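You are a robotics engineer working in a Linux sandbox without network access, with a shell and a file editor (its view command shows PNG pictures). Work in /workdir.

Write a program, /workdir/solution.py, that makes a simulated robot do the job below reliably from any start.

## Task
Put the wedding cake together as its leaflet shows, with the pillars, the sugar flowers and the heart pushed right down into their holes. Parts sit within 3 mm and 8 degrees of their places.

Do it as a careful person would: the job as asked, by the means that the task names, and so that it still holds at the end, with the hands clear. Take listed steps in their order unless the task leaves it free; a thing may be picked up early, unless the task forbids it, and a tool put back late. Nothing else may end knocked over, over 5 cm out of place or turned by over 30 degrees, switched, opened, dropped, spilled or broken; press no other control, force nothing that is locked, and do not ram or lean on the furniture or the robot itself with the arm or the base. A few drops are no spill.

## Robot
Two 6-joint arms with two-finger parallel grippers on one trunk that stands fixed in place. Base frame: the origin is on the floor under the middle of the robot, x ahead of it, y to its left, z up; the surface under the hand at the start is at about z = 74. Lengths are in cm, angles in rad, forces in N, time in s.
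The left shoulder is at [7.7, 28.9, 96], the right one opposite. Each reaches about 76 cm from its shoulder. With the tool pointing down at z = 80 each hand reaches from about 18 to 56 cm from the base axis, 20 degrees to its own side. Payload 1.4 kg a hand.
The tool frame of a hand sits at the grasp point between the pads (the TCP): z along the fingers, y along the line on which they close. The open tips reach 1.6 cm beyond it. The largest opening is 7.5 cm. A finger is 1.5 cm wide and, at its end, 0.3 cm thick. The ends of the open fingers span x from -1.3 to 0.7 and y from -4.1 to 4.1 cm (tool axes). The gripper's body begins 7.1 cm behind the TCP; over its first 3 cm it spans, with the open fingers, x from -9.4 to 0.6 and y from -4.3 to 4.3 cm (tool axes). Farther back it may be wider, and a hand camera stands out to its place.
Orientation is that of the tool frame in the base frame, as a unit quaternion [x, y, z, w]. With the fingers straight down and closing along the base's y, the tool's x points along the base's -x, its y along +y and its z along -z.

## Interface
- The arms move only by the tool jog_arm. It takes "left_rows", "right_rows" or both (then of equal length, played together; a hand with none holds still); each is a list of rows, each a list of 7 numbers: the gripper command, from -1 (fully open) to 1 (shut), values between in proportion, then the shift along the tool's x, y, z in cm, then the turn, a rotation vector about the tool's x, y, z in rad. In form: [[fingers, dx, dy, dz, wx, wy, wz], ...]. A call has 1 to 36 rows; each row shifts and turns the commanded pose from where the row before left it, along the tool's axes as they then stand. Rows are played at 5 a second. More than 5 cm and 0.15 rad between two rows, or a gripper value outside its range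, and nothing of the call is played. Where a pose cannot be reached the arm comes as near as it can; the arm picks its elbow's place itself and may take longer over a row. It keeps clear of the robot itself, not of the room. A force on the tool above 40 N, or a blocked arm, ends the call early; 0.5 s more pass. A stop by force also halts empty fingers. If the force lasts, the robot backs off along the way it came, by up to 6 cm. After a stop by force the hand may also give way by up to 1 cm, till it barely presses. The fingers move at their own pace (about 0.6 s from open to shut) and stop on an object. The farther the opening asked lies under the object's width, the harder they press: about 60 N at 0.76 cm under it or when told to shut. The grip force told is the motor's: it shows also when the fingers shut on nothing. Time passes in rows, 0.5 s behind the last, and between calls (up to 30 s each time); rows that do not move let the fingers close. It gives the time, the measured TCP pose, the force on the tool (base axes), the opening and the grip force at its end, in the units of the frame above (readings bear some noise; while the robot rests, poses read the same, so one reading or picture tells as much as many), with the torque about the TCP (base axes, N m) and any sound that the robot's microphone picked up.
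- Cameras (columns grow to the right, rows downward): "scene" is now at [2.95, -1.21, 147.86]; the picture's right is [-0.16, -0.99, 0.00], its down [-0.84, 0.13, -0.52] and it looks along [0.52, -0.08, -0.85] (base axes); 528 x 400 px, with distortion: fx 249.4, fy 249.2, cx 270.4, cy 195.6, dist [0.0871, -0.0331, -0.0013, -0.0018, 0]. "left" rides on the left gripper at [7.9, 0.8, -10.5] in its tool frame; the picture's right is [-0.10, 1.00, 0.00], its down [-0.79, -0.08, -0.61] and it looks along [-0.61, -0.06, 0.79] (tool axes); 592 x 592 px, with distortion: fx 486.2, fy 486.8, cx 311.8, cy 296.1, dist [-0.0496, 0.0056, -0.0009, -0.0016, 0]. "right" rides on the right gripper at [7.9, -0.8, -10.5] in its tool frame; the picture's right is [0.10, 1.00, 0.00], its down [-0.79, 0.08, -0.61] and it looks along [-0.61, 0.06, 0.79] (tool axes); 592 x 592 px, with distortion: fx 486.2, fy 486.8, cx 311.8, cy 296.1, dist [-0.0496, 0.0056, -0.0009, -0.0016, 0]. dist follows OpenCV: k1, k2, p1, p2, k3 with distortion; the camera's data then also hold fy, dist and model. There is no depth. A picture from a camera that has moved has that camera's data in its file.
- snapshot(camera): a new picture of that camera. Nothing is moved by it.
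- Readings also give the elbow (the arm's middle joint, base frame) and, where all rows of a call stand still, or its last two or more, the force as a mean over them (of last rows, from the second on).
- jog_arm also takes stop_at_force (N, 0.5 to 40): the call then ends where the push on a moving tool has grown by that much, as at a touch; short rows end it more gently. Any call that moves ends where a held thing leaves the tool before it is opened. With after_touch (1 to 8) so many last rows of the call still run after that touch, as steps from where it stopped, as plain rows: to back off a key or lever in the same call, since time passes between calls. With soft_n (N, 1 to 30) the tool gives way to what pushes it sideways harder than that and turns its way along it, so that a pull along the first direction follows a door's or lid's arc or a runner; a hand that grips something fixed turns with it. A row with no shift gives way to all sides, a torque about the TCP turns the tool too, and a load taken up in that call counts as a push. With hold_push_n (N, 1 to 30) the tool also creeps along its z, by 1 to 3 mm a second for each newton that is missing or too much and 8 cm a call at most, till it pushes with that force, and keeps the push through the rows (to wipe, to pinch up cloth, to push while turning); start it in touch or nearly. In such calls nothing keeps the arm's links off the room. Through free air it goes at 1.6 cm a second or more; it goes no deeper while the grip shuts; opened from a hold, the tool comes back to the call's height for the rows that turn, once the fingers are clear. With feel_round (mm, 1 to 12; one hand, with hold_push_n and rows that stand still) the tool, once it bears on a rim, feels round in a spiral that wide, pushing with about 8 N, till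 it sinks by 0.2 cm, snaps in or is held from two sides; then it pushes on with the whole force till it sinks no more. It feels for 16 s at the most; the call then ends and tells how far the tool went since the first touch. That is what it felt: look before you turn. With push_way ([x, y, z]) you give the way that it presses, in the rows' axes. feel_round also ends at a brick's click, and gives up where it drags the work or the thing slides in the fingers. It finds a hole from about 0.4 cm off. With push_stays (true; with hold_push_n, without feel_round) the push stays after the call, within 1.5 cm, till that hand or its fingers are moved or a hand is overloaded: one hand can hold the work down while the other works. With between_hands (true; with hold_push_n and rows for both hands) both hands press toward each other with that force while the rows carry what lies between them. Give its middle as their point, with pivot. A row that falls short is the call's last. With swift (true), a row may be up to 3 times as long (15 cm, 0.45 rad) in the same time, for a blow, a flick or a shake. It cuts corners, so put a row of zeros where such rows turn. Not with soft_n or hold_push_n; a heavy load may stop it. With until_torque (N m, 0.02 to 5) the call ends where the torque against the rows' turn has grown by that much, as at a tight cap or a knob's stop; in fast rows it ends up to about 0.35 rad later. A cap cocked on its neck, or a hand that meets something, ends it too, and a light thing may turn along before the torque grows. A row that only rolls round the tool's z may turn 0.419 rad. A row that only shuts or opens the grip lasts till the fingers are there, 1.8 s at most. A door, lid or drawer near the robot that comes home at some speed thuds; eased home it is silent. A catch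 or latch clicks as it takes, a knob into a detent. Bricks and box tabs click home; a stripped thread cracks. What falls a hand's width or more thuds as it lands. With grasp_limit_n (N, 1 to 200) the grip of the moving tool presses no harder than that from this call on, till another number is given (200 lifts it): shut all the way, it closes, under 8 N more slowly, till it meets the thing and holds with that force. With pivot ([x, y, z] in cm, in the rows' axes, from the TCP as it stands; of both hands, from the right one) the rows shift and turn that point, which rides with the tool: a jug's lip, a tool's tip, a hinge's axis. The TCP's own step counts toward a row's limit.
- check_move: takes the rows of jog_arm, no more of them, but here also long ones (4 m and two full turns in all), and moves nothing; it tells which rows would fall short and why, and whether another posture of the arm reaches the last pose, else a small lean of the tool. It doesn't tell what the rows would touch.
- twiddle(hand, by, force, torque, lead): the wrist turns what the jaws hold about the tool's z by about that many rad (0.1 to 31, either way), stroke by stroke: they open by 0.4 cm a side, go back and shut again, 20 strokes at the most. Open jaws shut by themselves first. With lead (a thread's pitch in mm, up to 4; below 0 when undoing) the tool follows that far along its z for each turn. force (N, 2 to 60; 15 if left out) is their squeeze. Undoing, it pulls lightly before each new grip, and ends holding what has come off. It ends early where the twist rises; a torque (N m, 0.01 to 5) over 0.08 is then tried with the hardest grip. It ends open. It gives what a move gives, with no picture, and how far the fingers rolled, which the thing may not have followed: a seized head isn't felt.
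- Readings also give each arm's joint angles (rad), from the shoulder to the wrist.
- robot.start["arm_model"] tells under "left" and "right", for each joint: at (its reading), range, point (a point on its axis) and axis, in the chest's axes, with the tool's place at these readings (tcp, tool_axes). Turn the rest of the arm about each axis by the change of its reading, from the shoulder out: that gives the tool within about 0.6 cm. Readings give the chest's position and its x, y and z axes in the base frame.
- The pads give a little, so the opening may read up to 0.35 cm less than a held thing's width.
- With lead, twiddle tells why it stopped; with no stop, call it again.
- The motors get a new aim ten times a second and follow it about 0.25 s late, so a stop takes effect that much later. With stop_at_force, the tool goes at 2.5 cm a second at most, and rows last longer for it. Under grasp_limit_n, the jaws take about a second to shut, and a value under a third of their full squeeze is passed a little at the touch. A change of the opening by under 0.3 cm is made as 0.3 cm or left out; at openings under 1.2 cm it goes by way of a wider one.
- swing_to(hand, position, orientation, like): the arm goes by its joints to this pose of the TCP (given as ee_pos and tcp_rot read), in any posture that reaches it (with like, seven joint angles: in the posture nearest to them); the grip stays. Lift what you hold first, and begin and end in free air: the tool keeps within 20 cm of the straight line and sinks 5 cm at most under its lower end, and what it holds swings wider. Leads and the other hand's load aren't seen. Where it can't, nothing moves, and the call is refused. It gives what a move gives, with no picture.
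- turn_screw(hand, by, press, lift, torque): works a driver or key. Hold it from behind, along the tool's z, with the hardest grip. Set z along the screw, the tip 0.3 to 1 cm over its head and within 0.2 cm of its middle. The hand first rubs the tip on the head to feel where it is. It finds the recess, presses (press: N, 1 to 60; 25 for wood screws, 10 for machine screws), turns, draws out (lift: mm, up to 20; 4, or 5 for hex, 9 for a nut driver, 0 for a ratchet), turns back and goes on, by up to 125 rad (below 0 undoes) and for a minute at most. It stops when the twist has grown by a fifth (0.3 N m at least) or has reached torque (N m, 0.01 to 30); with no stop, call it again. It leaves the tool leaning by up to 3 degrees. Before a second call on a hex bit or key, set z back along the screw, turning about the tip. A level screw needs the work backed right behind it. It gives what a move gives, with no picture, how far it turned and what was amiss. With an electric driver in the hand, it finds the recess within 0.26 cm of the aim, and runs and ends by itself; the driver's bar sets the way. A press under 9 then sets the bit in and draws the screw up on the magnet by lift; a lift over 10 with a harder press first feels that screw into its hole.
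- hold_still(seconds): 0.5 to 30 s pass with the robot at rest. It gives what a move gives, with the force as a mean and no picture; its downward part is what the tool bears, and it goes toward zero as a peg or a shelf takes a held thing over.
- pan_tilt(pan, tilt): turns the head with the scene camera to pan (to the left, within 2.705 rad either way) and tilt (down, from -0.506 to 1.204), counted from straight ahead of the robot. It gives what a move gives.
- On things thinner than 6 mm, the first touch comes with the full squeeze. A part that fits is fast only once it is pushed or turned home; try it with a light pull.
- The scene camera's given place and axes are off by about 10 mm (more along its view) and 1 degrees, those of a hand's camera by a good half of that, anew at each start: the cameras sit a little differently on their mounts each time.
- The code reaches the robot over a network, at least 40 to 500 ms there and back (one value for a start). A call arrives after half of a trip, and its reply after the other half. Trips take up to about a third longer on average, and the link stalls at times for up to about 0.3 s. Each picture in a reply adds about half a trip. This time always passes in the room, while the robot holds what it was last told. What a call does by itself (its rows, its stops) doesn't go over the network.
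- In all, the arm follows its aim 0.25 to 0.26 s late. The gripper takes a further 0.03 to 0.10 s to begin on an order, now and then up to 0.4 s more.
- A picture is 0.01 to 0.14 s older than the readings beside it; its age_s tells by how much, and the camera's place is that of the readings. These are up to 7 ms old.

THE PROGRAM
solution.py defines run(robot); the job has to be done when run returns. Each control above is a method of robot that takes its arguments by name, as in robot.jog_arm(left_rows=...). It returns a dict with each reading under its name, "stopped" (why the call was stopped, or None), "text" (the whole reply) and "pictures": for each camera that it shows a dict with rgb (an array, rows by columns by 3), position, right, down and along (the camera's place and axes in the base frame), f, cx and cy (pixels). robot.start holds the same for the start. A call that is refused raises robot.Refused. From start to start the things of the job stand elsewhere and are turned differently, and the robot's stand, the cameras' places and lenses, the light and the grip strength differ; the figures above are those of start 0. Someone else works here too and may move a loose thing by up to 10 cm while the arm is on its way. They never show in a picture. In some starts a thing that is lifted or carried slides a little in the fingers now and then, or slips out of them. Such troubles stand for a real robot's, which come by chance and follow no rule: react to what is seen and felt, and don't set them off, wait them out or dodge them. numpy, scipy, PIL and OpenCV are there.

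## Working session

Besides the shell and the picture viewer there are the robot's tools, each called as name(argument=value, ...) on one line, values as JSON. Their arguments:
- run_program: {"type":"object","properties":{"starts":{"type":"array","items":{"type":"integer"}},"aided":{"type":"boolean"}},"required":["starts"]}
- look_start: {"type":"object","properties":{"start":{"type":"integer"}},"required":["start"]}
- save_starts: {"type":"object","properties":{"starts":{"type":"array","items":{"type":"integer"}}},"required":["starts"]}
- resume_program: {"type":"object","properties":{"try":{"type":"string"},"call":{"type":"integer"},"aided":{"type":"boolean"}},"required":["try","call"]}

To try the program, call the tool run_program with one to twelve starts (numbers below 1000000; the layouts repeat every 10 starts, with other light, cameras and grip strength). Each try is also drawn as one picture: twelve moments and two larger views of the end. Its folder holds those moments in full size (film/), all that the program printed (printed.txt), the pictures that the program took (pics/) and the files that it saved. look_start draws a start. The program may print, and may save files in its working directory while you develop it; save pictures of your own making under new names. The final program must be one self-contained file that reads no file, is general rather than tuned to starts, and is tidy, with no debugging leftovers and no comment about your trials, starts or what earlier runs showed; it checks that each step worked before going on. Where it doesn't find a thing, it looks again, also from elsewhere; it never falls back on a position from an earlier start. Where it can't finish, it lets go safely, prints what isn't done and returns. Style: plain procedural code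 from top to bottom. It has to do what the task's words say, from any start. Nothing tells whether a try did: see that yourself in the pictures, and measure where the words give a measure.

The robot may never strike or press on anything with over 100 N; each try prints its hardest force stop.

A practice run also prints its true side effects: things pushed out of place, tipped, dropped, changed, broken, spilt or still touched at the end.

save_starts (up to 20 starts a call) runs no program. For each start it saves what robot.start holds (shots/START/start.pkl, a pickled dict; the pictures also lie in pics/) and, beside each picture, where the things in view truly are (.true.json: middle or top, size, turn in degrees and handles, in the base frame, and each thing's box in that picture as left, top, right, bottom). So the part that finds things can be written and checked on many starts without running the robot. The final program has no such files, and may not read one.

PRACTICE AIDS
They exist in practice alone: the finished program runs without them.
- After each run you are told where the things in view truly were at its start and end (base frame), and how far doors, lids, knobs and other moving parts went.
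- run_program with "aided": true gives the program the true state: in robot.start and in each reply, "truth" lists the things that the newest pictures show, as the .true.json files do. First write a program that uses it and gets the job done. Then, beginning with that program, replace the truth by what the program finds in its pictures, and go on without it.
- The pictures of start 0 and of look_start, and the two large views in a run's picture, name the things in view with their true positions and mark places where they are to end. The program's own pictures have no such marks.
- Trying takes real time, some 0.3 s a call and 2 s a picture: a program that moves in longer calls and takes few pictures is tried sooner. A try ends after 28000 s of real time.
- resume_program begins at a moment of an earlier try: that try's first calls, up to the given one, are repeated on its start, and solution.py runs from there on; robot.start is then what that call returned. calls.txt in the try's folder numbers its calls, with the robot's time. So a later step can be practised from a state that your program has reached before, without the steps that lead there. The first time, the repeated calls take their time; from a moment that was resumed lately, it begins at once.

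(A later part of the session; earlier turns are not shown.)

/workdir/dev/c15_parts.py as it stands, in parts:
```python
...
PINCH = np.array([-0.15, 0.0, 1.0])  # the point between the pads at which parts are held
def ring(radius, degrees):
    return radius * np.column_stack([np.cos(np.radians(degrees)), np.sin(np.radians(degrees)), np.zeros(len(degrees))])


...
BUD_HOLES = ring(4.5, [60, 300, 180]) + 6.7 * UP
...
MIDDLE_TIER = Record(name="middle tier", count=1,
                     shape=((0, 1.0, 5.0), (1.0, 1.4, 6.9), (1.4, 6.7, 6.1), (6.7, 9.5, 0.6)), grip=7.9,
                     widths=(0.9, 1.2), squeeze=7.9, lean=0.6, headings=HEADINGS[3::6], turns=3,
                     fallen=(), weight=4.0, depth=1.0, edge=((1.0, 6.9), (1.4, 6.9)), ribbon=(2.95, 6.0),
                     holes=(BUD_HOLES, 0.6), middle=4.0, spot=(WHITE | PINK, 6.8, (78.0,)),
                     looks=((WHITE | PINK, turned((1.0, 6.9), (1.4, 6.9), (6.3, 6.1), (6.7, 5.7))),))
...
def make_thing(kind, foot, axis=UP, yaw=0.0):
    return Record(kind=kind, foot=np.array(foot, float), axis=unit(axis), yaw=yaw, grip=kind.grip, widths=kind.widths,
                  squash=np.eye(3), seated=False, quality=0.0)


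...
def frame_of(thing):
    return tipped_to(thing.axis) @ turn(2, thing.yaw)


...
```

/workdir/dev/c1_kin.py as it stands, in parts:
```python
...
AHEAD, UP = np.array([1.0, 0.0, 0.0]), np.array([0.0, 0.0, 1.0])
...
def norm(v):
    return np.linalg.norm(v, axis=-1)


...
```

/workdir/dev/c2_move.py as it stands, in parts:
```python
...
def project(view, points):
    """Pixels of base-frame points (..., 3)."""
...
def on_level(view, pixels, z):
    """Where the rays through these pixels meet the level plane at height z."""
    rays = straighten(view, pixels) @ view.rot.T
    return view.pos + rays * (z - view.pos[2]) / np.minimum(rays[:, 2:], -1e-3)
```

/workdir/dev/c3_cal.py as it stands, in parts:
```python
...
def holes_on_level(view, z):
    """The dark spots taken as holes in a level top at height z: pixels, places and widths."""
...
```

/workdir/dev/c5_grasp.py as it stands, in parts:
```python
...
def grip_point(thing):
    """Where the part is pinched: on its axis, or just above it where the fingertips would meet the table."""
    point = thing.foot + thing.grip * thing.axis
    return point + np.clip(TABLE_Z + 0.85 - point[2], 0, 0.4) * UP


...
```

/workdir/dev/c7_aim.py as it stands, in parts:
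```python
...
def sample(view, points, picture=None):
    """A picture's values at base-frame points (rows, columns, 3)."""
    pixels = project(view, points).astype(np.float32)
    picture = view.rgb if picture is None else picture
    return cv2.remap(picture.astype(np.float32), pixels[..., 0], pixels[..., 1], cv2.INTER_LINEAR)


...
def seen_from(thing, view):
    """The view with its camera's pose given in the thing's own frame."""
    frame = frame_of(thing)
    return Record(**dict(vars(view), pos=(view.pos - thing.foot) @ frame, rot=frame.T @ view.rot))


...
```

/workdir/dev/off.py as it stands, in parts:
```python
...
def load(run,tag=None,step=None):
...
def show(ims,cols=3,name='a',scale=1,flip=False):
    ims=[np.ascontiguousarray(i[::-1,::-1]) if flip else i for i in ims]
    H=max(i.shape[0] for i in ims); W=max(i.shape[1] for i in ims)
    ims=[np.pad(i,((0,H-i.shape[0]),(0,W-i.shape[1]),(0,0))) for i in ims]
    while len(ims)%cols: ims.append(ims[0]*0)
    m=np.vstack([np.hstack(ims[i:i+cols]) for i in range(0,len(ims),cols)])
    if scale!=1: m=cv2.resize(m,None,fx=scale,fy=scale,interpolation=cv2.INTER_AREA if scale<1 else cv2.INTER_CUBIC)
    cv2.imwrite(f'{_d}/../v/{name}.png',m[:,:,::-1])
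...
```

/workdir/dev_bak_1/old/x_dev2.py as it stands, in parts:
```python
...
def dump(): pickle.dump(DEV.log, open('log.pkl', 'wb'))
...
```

View /workdir/v/a.png

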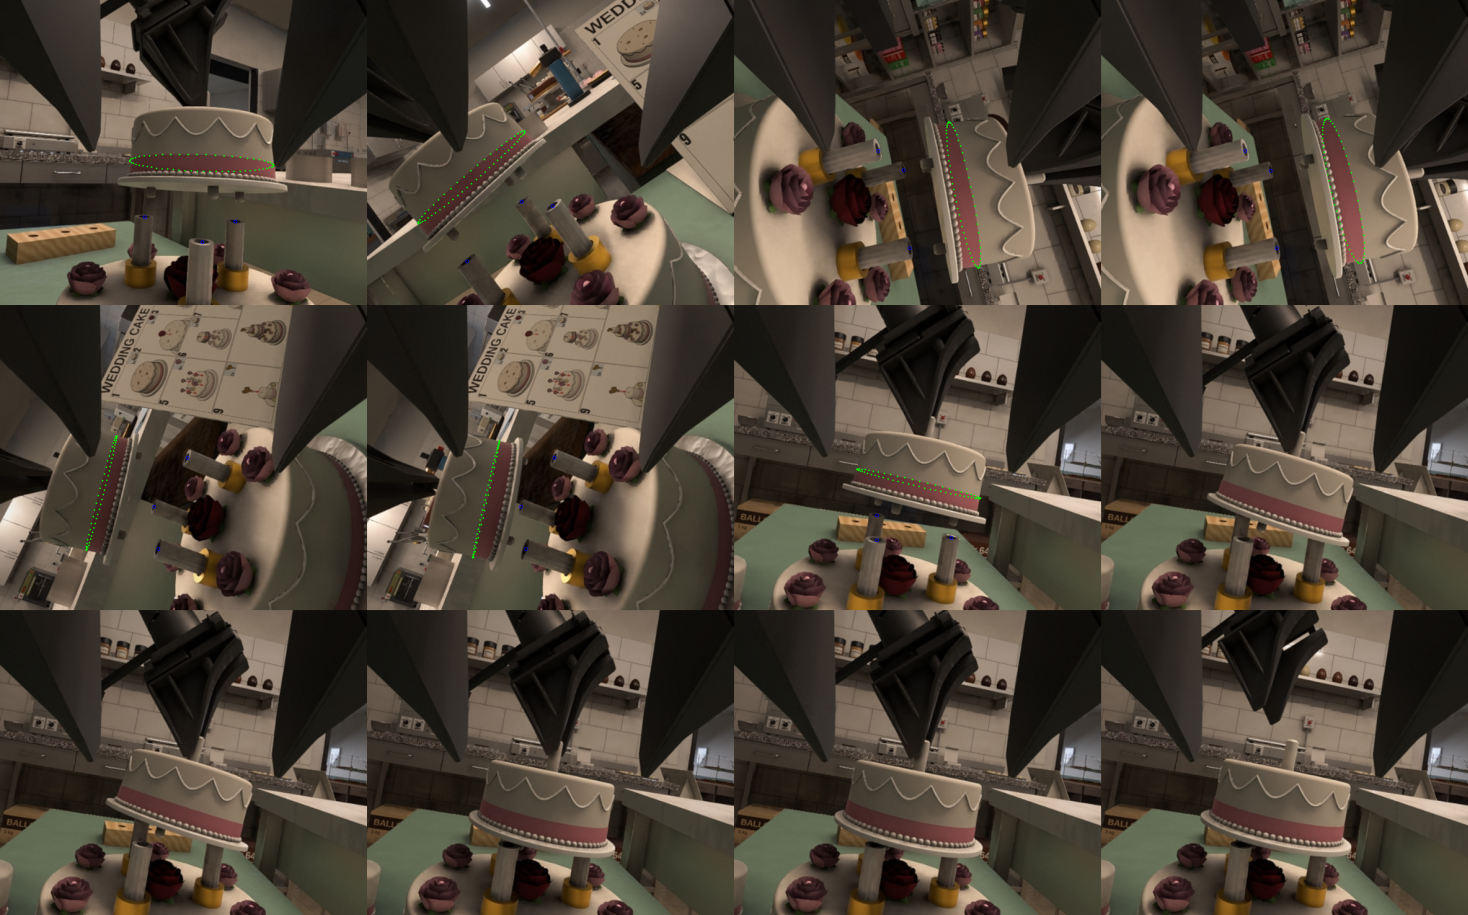

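```bash
cd /workdir; dev/o <<'E'
V=load('066_start94','sight tier sits',13)
ims=[cv2.resize(v.rgb[::-1,::-1][300:540,150:450],None,fx=1.6,fy=1.6,interpolation=cv2.INTER_CUBIC) for v in V[6:11]]
ims+=[cv2.resize(v.rgb[::-1,::-1],(384,384),interpolation=cv2.INTER_AREA) for v in V[12:16]]
ims=[np.clip(255*(i/255.)**.7,0,255).astype(np.uint8) for i in ims]
show(ims,3)
E
```

```text
(no output)
```

View /workdir/v/a.png

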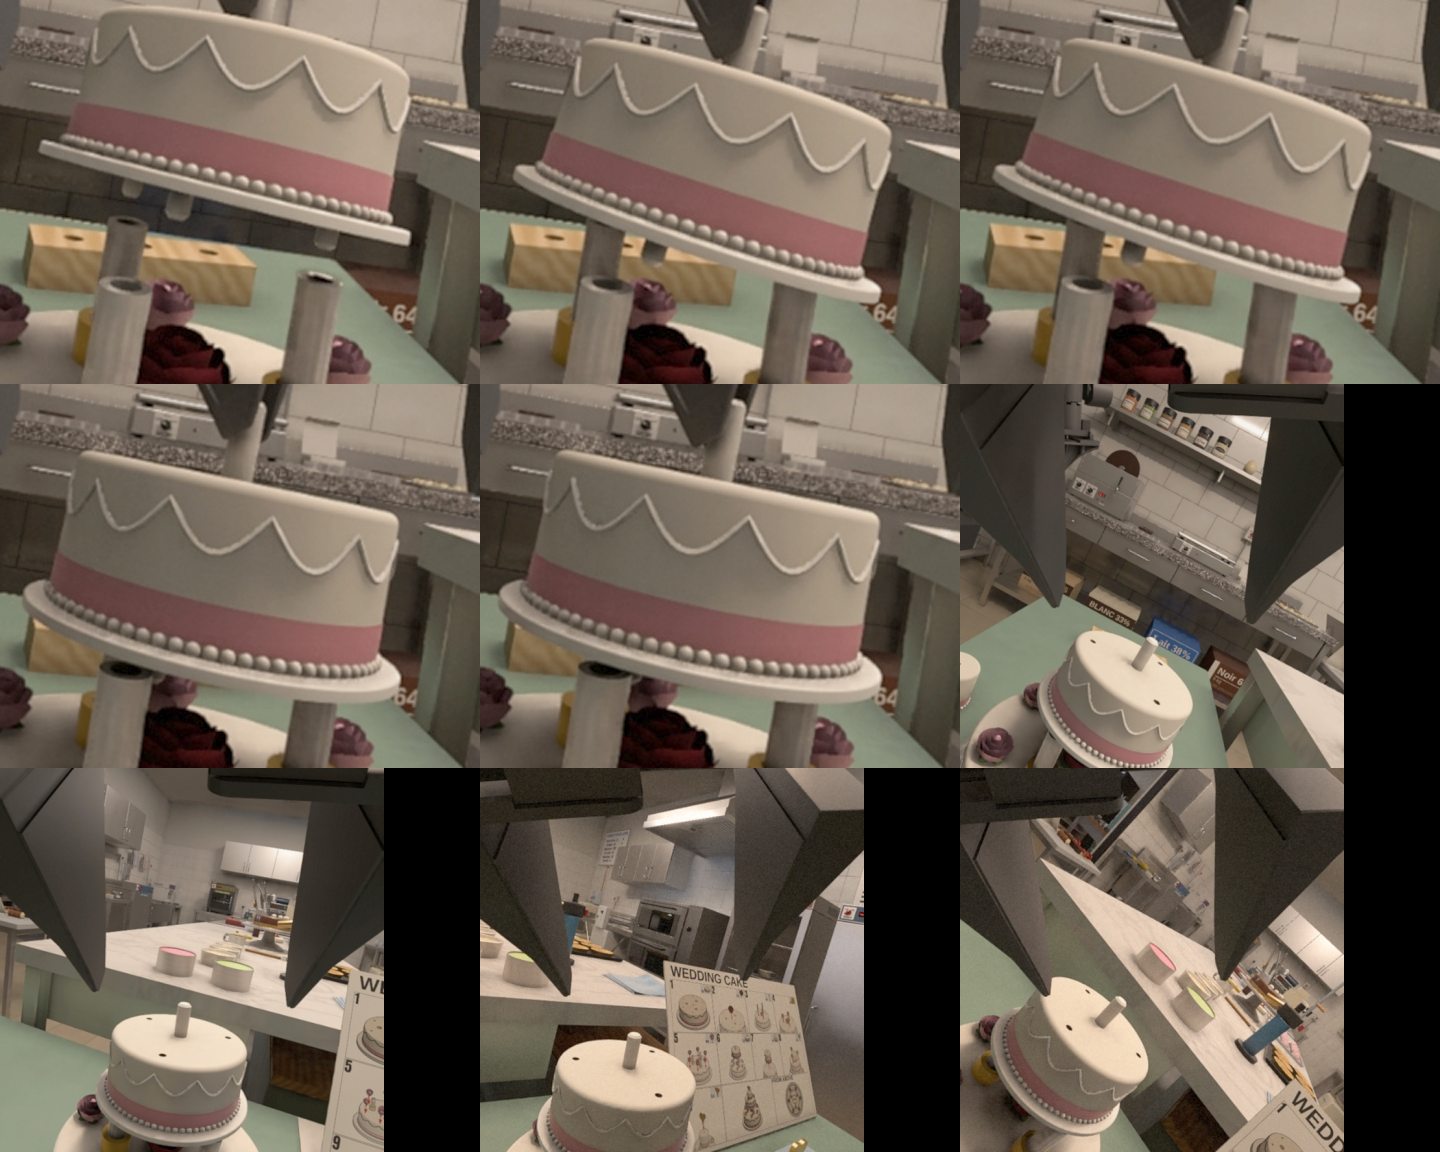

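```bash
cd /workdir; grep -n "^def holes_on_level" -A22 dev/c*.py | cut -d- -f3- | cut -c1-150; grep -n "^def seen_from" -A8 dev/c*.py | cut -d- -f3- | cut -c1-150;  dev/o <<'E'
import glob
for d in sorted(glob.glob('runs/06[56]_*')+glob.glob('runs/05[2679]_*'),key=lambda d:d[-1]):
    r=d[5:]
    try: V=load(r,'yaw',13)
    except Exception: continue
    for v in V[:3]:
        _,foot,axis,yaw,q=v.thing; t=make_thing(MIDDLE_TIER,foot,axis,yaw)
        _,P,W=holes_on_level(seen_from(t,v),6.7)
        P=P[(norm(P[:,:2])<5.6)&(norm(P[:,:2])>2.8)&(np.abs(np.log(W/.6))<.7)]
        if len(P)==3:
            H=BUD_HOLES[[np.argmin(norm(BUD_HOLES-p)) for p in P]][:,:2]
            A=np.linalg.lstsq(np.column_stack([H,np.ones(3)]),P[:,:2],rcond=None)[0][:2].T
            U,S,Vt=np.linalg.svd(A)
            c=(frame_of(t).T@v.tool_rot)[:2,1]
            print(r,S,'squash dir - closing',((np.degrees(np.arctan2(U[1,1],U[0,1])-np.arctan2(c[1],c[0]))+90)%180-90).round(),'model',np.linalg.eigvalsh(v.squash)[0].round(2),'rot',np.degrees(np.arctan2(*(U@Vt)[::-1,0])).round(1)); break
E
```

```text
dev/c3_cal.py:40:def holes_on_level(view, z):
    """The dark spots taken as holes in a level top at height z: pixels, places and widths."""
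    spots = dark_spots(view)
    if not len(spots):
        return np.zeros((0, 2)), np.zeros((0, 3)), np.zeros(0)
    places = on_level(view, spots[:, :2], z)
    depth = (places - view.pos) @ view.rot[:, 2]
    area = spots[:, 2] * np.abs(depth) ** 3 / abs(view.pos[2] - z) / view.matrix[0, 0] ** 2
    return spots[:, :2], places, 2 * np.sqrt(area / np.pi)


def match_holes(view, cake):
    """Pair the picture's holes with the bottom tier's, which may seem shifted. Gives pixels and hole numbers."""
    pixels, places, widths = holes_on_level(view, CAKE_TOP)
    unlike = 99 * (np.abs(np.log(widths[:, None] / HOLE_WIDTHS)) > 0.4)
    offsets = places[:, None] - cake_holes(cake)
    best, pairs = 0, (pixels[:0], np.zeros(0, int))
    for shift in offsets[norm(offsets) + unlike < 12]:
        misses = norm(offsets - shift) + unlike
        good = misses.min(1) < 1.55
        score = (2 - misses.min(1)[good]).sum()
        if score > best:
            best, pairs = score, (pixels[good], misses.argmin(1)[good])
dev/c7_aim.py:65:def seen_from(thing, view):
    """The view with its camera's pose given in the thing's own frame."""
    frame = frame_of(thing)
    return Record(**dict(vars(view), pos=(view.pos - thing.foot) @ frame, rot=frame.T @ view.rot))


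def tier_turn(tier, views):
    """By how much the middle tier is turned from its supposed yaw, going by the holes in its top; None if none shows."""
    seen, total = [], 0
059_start71 [1.11 0.83] squash dir - closing -77.0 model 0.85 rot -13.7
056_start52 [1.06 0.81] squash dir - closing -81.0 model 0.82 rot -14.6
052_start63 [0.97 0.35] squash dir - closing 64.0 model 0.81 rot 17.8
052_start65 [0.94 0.77] squash dir - closing 1.0 model 0.85 rot 0.0
066_start86 [1.06 0.83] squash dir - closing -45.0 model 0.75 rot -8.9
066_start89 [1.1  0.75] squash dir - closing -67.0 model 0.85 rot -6.7
```

```bash
cd /workdir; dev/o <<'E'
import glob
ims=[]
for r in ['065_start84','066_start94','052_start64','056_start54','066_start80','066_start87','065_start77']:
    try: a,b=load(r,'last',13)[-1] if 0 else load(r,'last',13)[1],load(r,'lifted',13)[0]
    except Exception as e: print(r,e); continue
    c=load(r,'yaw',13)[0]
    _,foot,axis,yaw,q=a.thing; t=make_thing(MIDDLE_TIER,foot,axis,yaw)
    la=seen_from(t,a)
    # camera pose relative to the tier at the pinch
    R=a.tool_rot; pos=grip_point(t)-R@PINCH
    for v in (b,c):
        lb=seen_from(t,Record(**dict(vars(v),pos=pos+R@v.arm.cam_pos,rot=R@v.arm.cam_rot,colours=None)))
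        g=cv2.GaussianBlur(v.rgb.mean(2).astype(np.float32),(0,0),1.2); bg=cv2.morphologyEx(g,cv2.MORPH_CLOSE,np.ones((11,23)))
        d=(bg-g)/(bg+8); P=[]
        for h in BUD_HOLES:
            px=project(lb,(h*[.9,.9,1])[None])[0]; x,y=int(px[0]),int(px[1]); win=d[y-22:y+22,x-32:x+32]*(bg[y-22:y+22,x-32:x+32]>60)
            j,i=np.unravel_index(win.argmax(),win.shape); n,lab=cv2.connectedComponents(np.uint8(win>.6*win.max())); m=lab==lab[j,i]
            P.append([x-32+np.nonzero(m)[1].mean(),y-22+np.nonzero(m)[0].mean()])
        im=v.rgb.copy()
        for p in P: cv2.circle(im,(int(p[0]),int(p[1])),9,(0,255,0),1)
        if v is b: ims.append(im[60:360,100:520])
        Q=on_level(lb,np.array(P),6.7)
        A=np.linalg.lstsq(np.column_stack([BUD_HOLES[:,:2],np.ones(3)]),Q[:,:2],rcond=None)[0][:2].T
        U,S,Vt=np.linalg.svd(A); cl=(frame_of(t).T@R)[:2,1]
        print(r,S,'squash dir - closing',((np.degrees(np.arctan2(U[1,1],U[0,1])-np.arctan2(cl[1],cl[0]))+90)%180-90).round(),'rot',np.degrees(np.arctan2(*(U@Vt)[::-1,0])).round(1))
show(ims,4,scale=.8)
E
```

```text
065_start84 [0.86 0.65] squash dir - closing 43.0 rot 0.8
065_start84 [0.86 0.68] squash dir - closing 41.0 rot 2.2
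066_start94 [0.84 0.64] squash dir - closing 39.0 rot 1.3
066_start94 [0.84 0.66] squash dir - closing 37.0 rot 2.1
052_start64 [0.9  0.52] squash dir - closing 60.0 rot -0.7
052_start64 [0.91 0.53] squash dir - closing 60.0 rot -0.7
056_start54 [0.98 0.78] squash dir - closing -7.0 rot 1.7
056_start54 [0.83 0.66] squash dir - closing 39.0 rot 3.1
066_start80 [0.81 0.55] squash dir - closing 32.0 rot -2.8
066_start80 [0.85 0.66] squash dir - closing 48.0 rot -1.3
066_start87 [1.05 0.69] squash dir - closing 2.0 rot 5.7
066_start87 [1.1  0.78] squash dir - closing 15.0 rot -0.8
065_start77 [1.17 0.75] squash dir - closing -4.0 rot 4.4
065_start77 [1.14 0.75] squash dir - closing -52.0 rot 27.1
```

View /workdir/v/a.png

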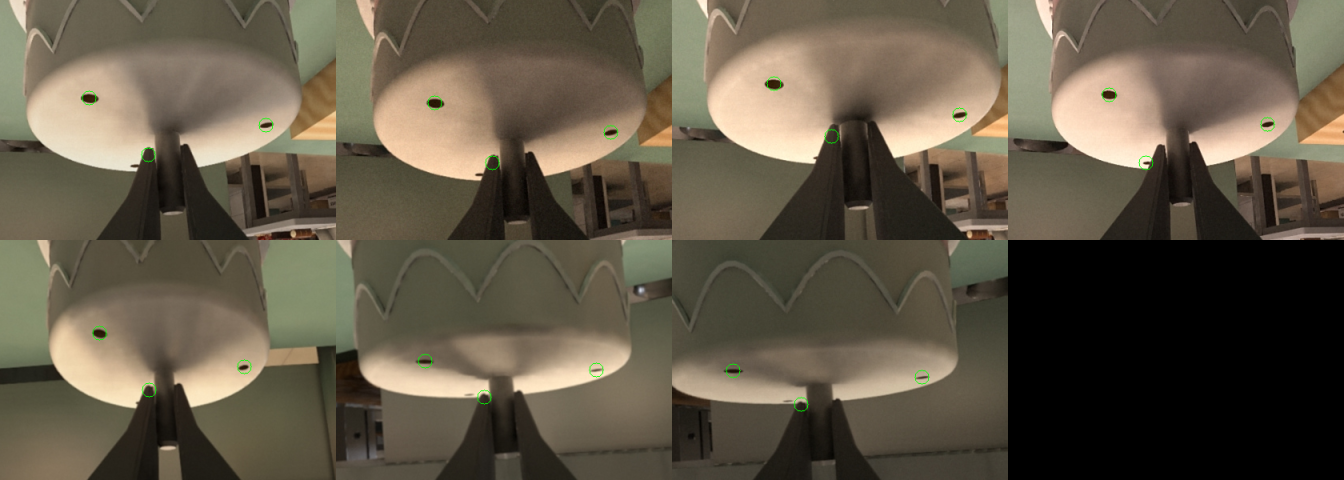

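```bash
cd /workdir; dev/o <<'E'
for r,P in [('065_start84',[(89.5,98.5),(266,124.7),(135.5,165.5)]),('066_start94',[(435.5-336,103),(611.5-336,132.5),(479.5-336,174.5)]),('066_start87',[(425-336,361-240),(596.5-336,370-240),(469-336,395-240)])]:
    a,v=load(r,'last',13)[1],load(r,'lifted',13)[0]
    _,foot,axis,yaw,q=a.thing; t=make_thing(MIDDLE_TIER,foot,axis,yaw)
    R=a.tool_rot; pos=grip_point(t)-R@PINCH
    lb=seen_from(t,Record(**dict(vars(v),pos=pos+R@v.arm.cam_pos,rot=R@v.arm.cam_rot,colours=None)))
    Q=on_level(lb,np.array(P)/.8+[100,60],6.7)
    H=BUD_HOLES[[np.argmin(norm(BUD_HOLES-p)) for p in Q]][:,:2]
    X=np.linalg.lstsq(np.column_stack([H,np.ones(3)]),Q[:,:2],rcond=None)[0]; A=X[:2].T
    U,S,Vt=np.linalg.svd(A); cl=(frame_of(t).T@R)[:2,1]
    print(r,S,'squash dir - closing',((np.degrees(np.arctan2(U[1,1],U[0,1])-np.arctan2(cl[1],cl[0]))+90)%180-90).round(),'rot',np.degrees(np.arctan2(*(U@Vt)[::-1,0])).round(1),X[2])
E
W=170 dev/st 066_start94 13 '^FETCH|quality|holes|sight|watch|pinch' 22 | grep -E 'turn|aim|sunk'; for s in 065_start84 066_start86 066_start80 066_start85 066_start89; do echo $s; W=150 dev/st $s 13 '^FETCH|quality|holes|sight|watch|pinch' 60 | grep -E 'turn|aim|sunk|SITS|level' | head -16; done
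```

```text
065_start84 [0.96 0.8 ] squash dir - closing -0.0 rot 1.1 [-0.23  0.17]
066_start94 [0.99 0.78] squash dir - closing -4.0 rot 1.7 [-0.17  0.13]
066_start87 [0.92 0.73] squash dir - closing 1.0 rot 0.5 [-0.89  0.59]
    turn 0.14 yaw -1.72 
   aim 0 miss [.53 -.21 .27] twist [.01 .01 -.01] doubt 0.04 
    turn 0.46 yaw -1.20 
   aim 1 miss [.42 -.04 1.10] twist [-.00 .00 -.01] doubt 0.04 
    turn 0.43 yaw -1.04 
   aim 2 miss [.09 -.04 .00] twist [-.00 .00 -.02] doubt 0.04 
   sunk [.50 -.33 -.48] [5.40 -2.50 -1.80] 0.95 
065_start84
    turn 0.68 yaw -1.19 
   aim 0 miss [.26 -.09 .00] twist [-.00 -.00 -.01] doubt 0.05 
    turn 1.23 yaw -0.06 
   aim 1 miss [-.03 .08 .00] twist [-.02 -.02 -.03] doubt 0.04 
    turn 0.67 yaw -1.39 
   aim 2 miss [.07 -.01 .00] twist [-.00 .02 -.01] doubt 0.04 
   sunk [-.26 .09 -.86] [-5.20 3.10 -7.90] 0.99 
   (level [-.00 -.00 1.00]) [-.92 -1.02 -.89] [2.30 -1.80 .40] 1.48 
  SITS None 
  SITS None 
  SITS [-.01 -.10 -.02] 
066_start86
    turn -0.43 yaw -0.24 
   aim 0 miss [.10 -.00 .03] twist [.00 -.01 .01] doubt 0.05 
    turn -0.09 yaw -0.28 
   aim 1 miss [-.13 -.06 .00] twist [-.01 -.00 .01] doubt 0.04 
    turn 0.75 yaw 0.52 
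   aim 2 miss [-.03 .09 .00] twist [-.01 .00 -.00] doubt 0.09 
   sunk [-.16 .14 -.72] [-4.50 1.20 -5.50] 0.87 
   (level [.05 .11 .99]) [-.64 -.56 -.68] [-.50 .70 .40] 1.47 
   (level [.06 .11 .99]) [-.67 -.69 -.65] [3.20 -.20 1.00] 1.50 
   (level [.05 .10 .99]) [-.73 -1.01 -.67] [2.00 1.50 1.50] 1.50 
  SITS None 
  SITS None 
  SITS None 
  SITS None 
  SITS None 
  SITS None 
066_start80
    turn -5.94 yaw -6.11 
   aim 0 miss [.07 -.14 .33] twist [-.00 .02 .11] doubt 0.05 
    turn 4.30 yaw 4.59 
   aim 1 miss [.05 .22 .00] twist [-.01 -.02 -.08] doubt 0.04 
    turn 0.16 yaw -0.09 
   aim 2 miss [.06 .14 .00] twist [-.01 .01 .00] doubt 0.04 
    turn 0.39 yaw 0.24 
   aim 3 miss [.00 .03 .00] twist [-.01 .00 -.00] doubt 0.12 
   sunk [-.14 .10 -.81] [-5.30 3.60 -7.50] 0.81 
   (level [.01 .01 1.00]) [-.40 -1.15 -.24] [2.30 -2.10 2.20] 1.40 
  SITS None 
  SITS None 
  SITS [.03 .27 .09] 
066_start85
    turn 0.16 yaw -119.99 
   aim 0 miss [-.19 -.11 .00] twist [-.00 -.02 -.01] doubt 0.05 
    turn -0.39 yaw -120.24 
   aim 1 miss [-.19 -.04 .00] twist [-.02 -.02 -.01] doubt 0.05 
    turn -0.02 yaw -120.12 
   aim 2 miss [.15 -.01 .00] twist [-.02 -.01 -.01] doubt 0.04 
    turn 0.17 yaw -120.07 
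   aim 3 miss [-.07 -.02 .00] twist [-.02 -.03 -.01] doubt 0.07 
   sunk [-.23 .08 -.73] [-3.30 2.70 -4.70] 0.86 
   (level [.03 -.01 1.00]) [1.24 -.14 -.58] [.10 .60 -1.10] 1.46 
  SITS None 
  SITS [-.21 .17 -.19] 
066_start89
    turn 6.12 yaw 5.76 
   aim 0 miss [.15 .03 .00] twist [-.02 -.02 -.11] doubt 0.05 
    turn 1.79 yaw 1.42 
   aim 1 miss [-.05 .02 .00] twist [-.01 -.00 -.03] doubt 0.06 
    turn 0.50 yaw 0.01 
   aim 2 miss [-.07 -.02 .00] twist [.00 -.00 -.01] doubt 0.04 
   sunk [-.32 -.03 -.74] [-.40 .30 -4.00] 0.99 
   (level [.01 .01 1.00]) [-1.21 -1.18 -.64] [.80 -.30 -.30] 1.49 
  SITS None 
  SITS [-.10 -.14 -.31] 
```

```bash
cd /workdir; dev/o <<'E'
ims=[]
for r,idx in (('066_start94',(2,4,6)),('065_start84',(-3,-2,-1))):
  V=load(r,'sight',13)
  for v in [V[i] for i in idx]:
    im=np.clip(255*(v.rgb/255.)**.7,0,255).astype(np.uint8); im=cv2.resize(im,None,fx=2.4,fy=2.4,interpolation=cv2.INTER_CUBIC)
    f,a=v.fit; t=make_thing(MIDDLE_TIER,f,a,v.guess[3])
    pegs=f+(BUD_HOLES*[-1,-1,0])@frame_of(t).T@v.squash
    for P,c in ((v.marks,(0,0,255)),(pegs,(0,255,0))):
        for p in project(v,np.array(P)): cv2.circle(im,(int(p[0]*2.4+.7),int(p[1]*2.4+.7)),3,c,-1)
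    c=(project(v,f[None])[0]*2.4).astype(int); ims.append(im[max(c[1]-230,0):c[1]+230,max(c[0]-230,0):c[0]+230][::-1,::-1])
    print(r,np.degrees(v.guess[3]),np.linalg.eigh(v.squash))
show(ims,3)
E
```

```text
066_start94 -1.8233628276867475 EighResult(eigenvalues=array([0.82, 1.  , 1.  ]), eigenvectors=array([[ 0.52, -0.85,  0.  ],
       [ 0.84,  0.51,  0.19],
       [-0.16, -0.1 ,  0.98]]))
066_start94 -1.3026299897259712 EighResult(eigenvalues=array([0.82, 1.  , 1.  ]), eigenvectors=array([[ 0.52,  0.  , -0.85],
       [ 0.84,  0.18,  0.51],
       [-0.16,  0.98, -0.1 ]]))
066_start94 -0.9174033926732532 EighResult(eigenvalues=array([0.82, 1.  , 1.  ]), eigenvectors=array([[ 0.52,  0.  , -0.85],
       [ 0.84,  0.19,  0.51],
       [-0.17,  0.98, -0.1 ]]))
065_start84 -0.03717937069542174 EighResult(eigenvalues=array([0.85, 1.  , 1.  ]), eigenvectors=array([[ 0.52, -0.85,  0.  ],
       [ 0.84,  0.51,  0.2 ],
       [-0.17, -0.1 ,  0.98]]))
065_start84 -1.3909502541869867 EighResult(eigenvalues=array([0.85, 1.  , 1.  ]), eigenvectors=array([[ 0.55, -0.83,  0.  ],
       [ 0.82,  0.54,  0.2 ],
       [-0.17, -0.11,  0.98]]))
065_start84 -1.5697977054403218 EighResult(eigenvalues=array([0.85, 1.  , 1.  ]), eigenvectors=array([[ 0.55, -0.83,  0.  ],
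       [ 0.81,  0.54,  0.2 ],
       [-0.17, -0.11,  0.98]]))
```

View /workdir/v/a.png

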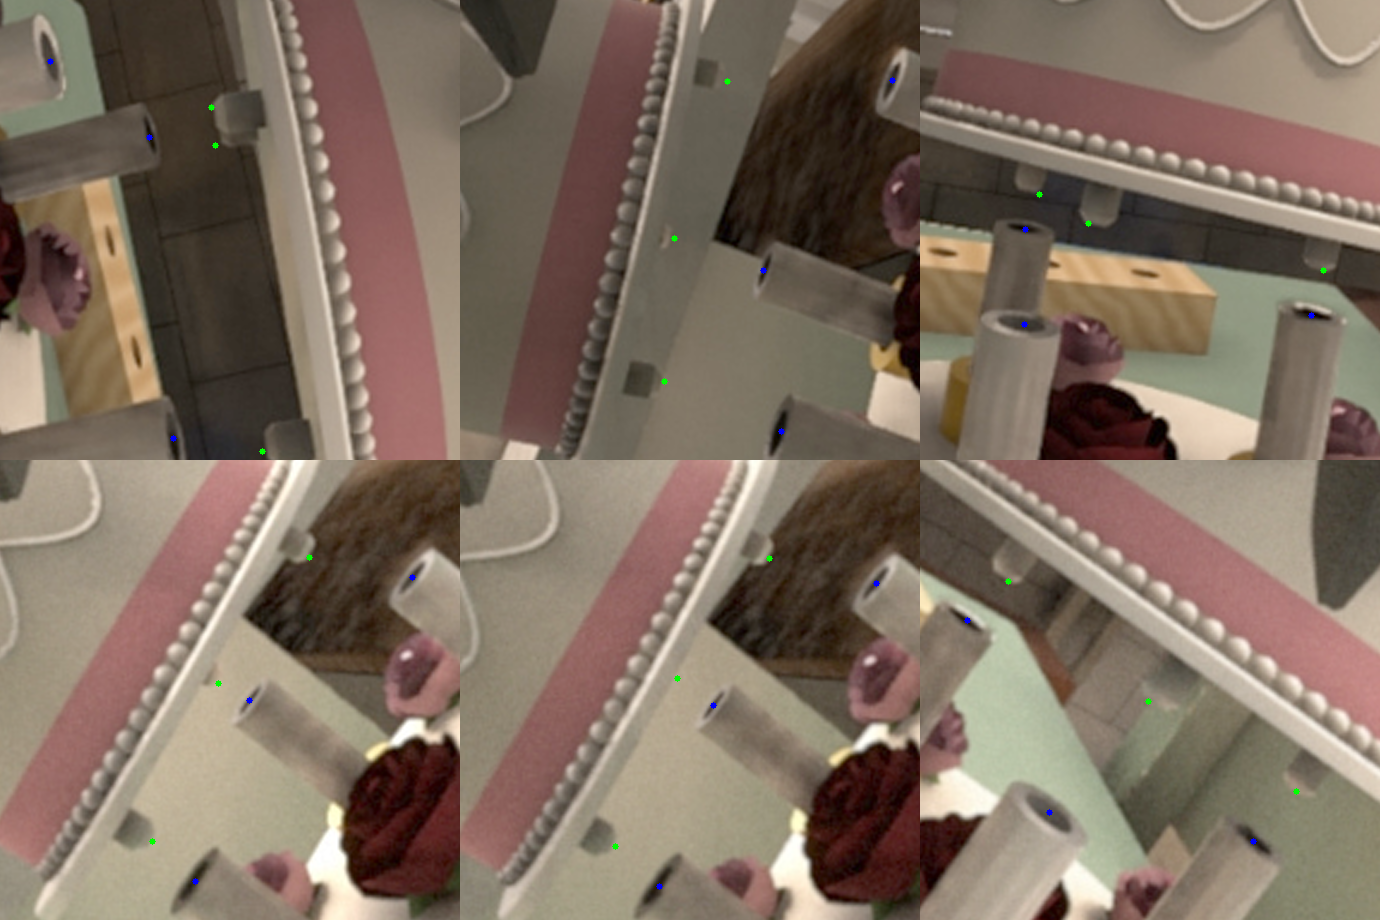

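```bash
cd /workdir; sed -n '/^def trace_ribbon/,/^def /p' dev/c7_aim.py; sed -n '/^def sample/,/^def /p' dev/c*.py | head -14; cat > dev/t_sw.py <<'E'
def swag_turn(view, tier, log=None):
    frame = frame_of(tier)
    facing = np.degrees(np.arctan2(*((view.pos - tier.foot) @ frame)[1::-1]))
    degrees, offs = facing + np.arange(-48, 48.1, 1.0), np.radians(np.arange(-15, 15, 0.5))
    heights = H0 - H1 * np.abs(np.sin(6 * (np.radians(degrees) - offs[:, None])))
    grey = np.log(cv2.GaussianBlur(view.rgb.mean(2), (0, 0), 0.8) + 10)
    ridge = np.abs(grey - cv2.medianBlur(np.float32(grey), 5)) if MODE == 0 else np.abs(cv2.GaussianBlur(grey, (0, 0), 2.5) - grey)
    points = tier.foot + (ring(RAD, degrees) + heights[..., None] * UP) @ frame.T @ tier.squash
    scores = np.mean([np.minimum(sample(view, points + up * tier.axis, ridge), 0.05).mean(1) for up in (-0.08, 0, 0.08)], 0)
    wave = (scores - scores.mean()).clip(0) ** 2 @ np.exp(12j * offs)
    return np.angle(wave) / 12, scores.max() / np.median(scores)
E
dev/o <<'E'
exec(open('dev/t_sw.py').read())
import glob
runs=[d[5:] for d in sorted(glob.glob('runs/056_*')+glob.glob('runs/057_*')+glob.glob('runs/06[56]_*'))]
D=[]
for r in runs:
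    try: D+=[(r,v) for v in load(r,'sight',13)[:8]]
    except Exception: pass
pickle.dump(D,open('/tmp/sw.pkl','wb')) if 0 else None
def th(v):
    t=make_thing(MIDDLE_TIER,v.fit[0],v.fit[1],v.guess[3]); t.squash=v.squash; return t
for MODE in (0,1):
  for H0,H1,RAD in ((5.65,1.35,6.05),(5.75,1.35,6.05),(5.55,1.35,6.05),(5.65,1.5,6.05),(5.65,1.2,6.05),(5.75,1.5,6.05)):
    print(MODE,H0,H1,np.median([swag_turn(v,th(v))[1] for r,v in D[::4]]).round(2))
E
```

```text
def trace_ribbon(view, tier, reach):
    """Find a tier by its ribbon: its shift across the line of sight, its axis, and how clear it is."""
    (height, radius), axis = tier.kind.ribbon, tier.axis
    middle = tier.foot + height * axis
    ray = unit(middle - view.pos)
    side = unit(np.cross(axis, ray))
    for _ in range(3):
        frame = tier.squash @ tipped_to(axis)
        eye = np.linalg.solve(frame, view.pos - middle)
        angles = np.arctan2(eye[1], eye[0]) + np.arccos(min(radius / norm(eye[:2]), 0.9)) * np.linspace(-1, 1, 41)
        arc = ring(radius, np.degrees(angles)) @ frame.T
        rises, clear = pink_ends(view, middle + arc[3:-3], axis, reach)
        design = np.column_stack([np.ones(35), -arc[3:-3]])
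        fit = least_squares(lambda x: np.append((design @ x - rises) * (clear > 0.7), 1.5 * x[1:]),
                            np.zeros(4), loss="soft_l1", f_scale=0.04).x
        middle, axis = middle + fit[0] * axis, unit(axis + fit[1:])
        ends = [pink_ends(view, middle + end - np.outer(np.linspace(0.25, 0.65, 5), axis), np.sign(end @ side) * side, reach)
                for end in arc[[0, -1]]]
        widening = [np.median(offsets) for offsets, _ in ends]
        middle = middle + side * np.sign(arc[0] @ side) * (widening[0] - widening[1]) / 2
    shift = middle - height * axis - tier.foot
    clarity = min(np.median(clear), *(np.median(drops) for _, drops in ends)) * (abs(sum(widening)) < 0.7)
    DEV.wide = sum(widening)  #D
    return shift - ray * (shift @ ray), axis, clarity - 0.55
def sample(view, points, picture=None):
    """A picture's values at base-frame points (rows, columns, 3)."""
    pixels = project(view, points).astype(np.float32)
    picture = view.rgb if picture is None else picture
    return cv2.remap(picture.astype(np.float32), pixels[..., 0], pixels[..., 1], cv2.INTER_LINEAR)


def find_hole(view, hole, width, reach):
0 5.65 1.35 3.16
0 5.75 1.35 3.25
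0 5.55 1.35 2.51
0 5.65 1.5 2.53
0 5.65 1.2 3.04
0 5.75 1.5 3.0
1 5.65 1.35 2.24
1 5.75 1.35 2.22
1 5.55 1.35 2.08
1 5.65 1.5 2.08
1 5.65 1.2 2.15
1 5.75 1.5 2.27
```

```bash
cd /workdir; dev/o <<'E'
exec(open('dev/t_sw.py').read())
import glob
MODE=0;H0,H1,RAD=5.7,1.3,6.05
def th(v):
    t=make_thing(MIDDLE_TIER,v.fit[0],v.fit[1],v.guess[3]); t.squash=v.squash; return t
for r in [d[5:] for d in sorted(glob.glob('runs/056_*')+glob.glob('runs/057_*')+glob.glob('runs/06[56]_*'),key=lambda d:d[-1])]:
    try: V=load(r,'sight',13)[:7]
    except Exception: continue
    o=[]
    for v in V:
        a,c=swag_turn(v,th(v)); T=[t for t in v.truth or [] if 'middle' in t['name']]
        tr=((T[0]['yaw']+90-np.degrees(v.guess[3])+15)%30-15) if T else None
        o.append('%.1f(%.1f%s)'%(np.degrees(a),c,'' if tr is None else ' T%.0f'%tr))
    if o: print(r,*o)
E
```

```text
056_start50 0.4(2.4 T-0) -0.1(1.7 T-0) -0.0(2.3 T-0) 0.8(1.9 T0) 1.0(1.9 T1)
057_start50 0.5(2.6 T0) 0.5(2.5 T0) -0.4(2.3 T-1)
066_start80 4.0(2.3) 6.9(2.6) 2.3(2.7) -0.7(1.7) -0.5(1.7) 1.5(2.8) 0.9(2.8)
056_start51 -2.2(3.5 T-1) -1.9(3.7 T-0) -1.3(4.0 T0) -1.1(3.9 T1) 0.2(3.0 T1) 0.2(3.2 T1)
057_start51 -1.7(4.1 T-0) -0.3(3.0 T-0) -0.2(3.1 T1) -1.4(3.5 T1)
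066_start81 -0.5(2.9) -1.6(2.5) -0.4(2.2) -0.5(2.4) -0.8(2.4)
056_start52 -1.7(2.7 T-1) -1.0(2.5 T-1) -0.7(2.6 T-0) -1.0(2.7 T-0) -1.0(2.6 T0)
066_start82 -1.4(3.6) -0.9(3.6) -1.0(3.5) -0.4(3.6)
056_start53 -1.2(2.7 T1) -0.9(2.8 T1) -1.1(2.9 T1) 0.0(2.5 T-0) 0.0(2.9 T1) -0.2(3.2 T1) -0.3(3.3 T1)
057_start53 -0.8(2.8 T1) -0.6(3.0 T1) 0.3(2.7 T1) 0.6(2.6 T1) -0.1(2.7 T1)
066_start83 -1.2(2.9) -1.1(3.4) -1.2(3.7) -1.0(3.2) -1.8(3.4) -2.5(3.6)
056_start54 3.2(3.5 T3) 4.0(3.2 T3) 1.6(3.1 T3) 0.0(3.5 T1) 0.4(2.9 T2) 2.5(3.5 T2) 1.9(3.3 T2)
066_start94 4.5(3.8) 2.1(3.5) 3.3(3.6) 2.5(3.5) 0.3(2.9) 1.8(3.3) 2.9(3.8)
065_start84 1.3(2.2) 2.7(2.4) 1.5(2.8) 0.4(3.0) 0.3(2.9) 1.6(2.4)
056_start55 -0.5(2.8 T-0) -0.9(3.1 T-0) -0.9(3.2 T0) -0.8(2.8 T0) -0.7(2.9 T0)
066_start85 -0.3(3.7) 0.9(2.8) 1.2(3.0) -0.3(2.9) -0.3(3.1) 0.7(2.6) 0.1(3.0)
056_start56 -0.4(3.9 T1) -0.2(2.9 T1) -0.4(3.1 T0)
065_start76 0.0(3.1) 0.2(2.7) 0.1(2.9) 0.6(2.5) 0.7(2.7) 0.6(2.9)
066_start86 -0.1(3.2) 0.3(3.6) 0.4(3.8) -0.3(3.9) -0.7(3.9) 1.7(4.7) -0.5(4.1)
056_start57 -14.7(1.2 T10) 9.4(1.2 T10) 11.6(1.3 T10) -10.4(1.4 T14) 13.3(1.4 T14) 6.4(1.4 T14) 9.8(1.2 T-11)
057_start57 -0.9(3.0 T0) -1.3(2.0 T0) -1.0(2.3 T0) -0.6(3.3 T0) -0.5(3.2 T0) -1.6(3.2 T0) 2.8(2.8 T3)
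066_start87 -1.5(3.2) -1.4(3.6) -2.0(3.5) -1.9(3.1)
065_start77 0.1(3.5) 0.1(3.4) 0.1(3.7) 0.5(2.8) -0.2(2.7) -0.2(2.8)
056_start58 2.2(3.3 T1) 0.8(4.1 T1) 0.3(3.9 T1) 1.8(3.6 T1) 1.2(3.7 T0) 0.7(3.5 T0) 1.4(3.5 T0)
065_start78 1.2(3.2) 2.2(2.9) 1.0(3.0) -0.4(3.4)
066_start88 5.4(3.3) 1.8(3.6) 1.4(3.5) 0.5(3.6) 0.2(3.1) -0.2(3.2) -0.6(3.1)
056_start59 1.9(3.0 T2) 1.0(3.3 T2) -0.2(3.3 T0) 1.0(3.5 T1) 0.5(3.6 T1) 0.6(3.6 T1) 0.6(3.5 T1)
057_start59 1.3(3.5 T2) 1.4(2.6 T2) 0.0(2.8 T0) -0.5(3.5 T-0) 0.0(3.6 T1) 1.5(3.5 T1) 1.2(3.2 T1)
066_start89 0.9(2.6) 1.3(3.3) -0.5(3.1) -0.9(3.4) -1.7(3.4) -1.6(3.1)
```

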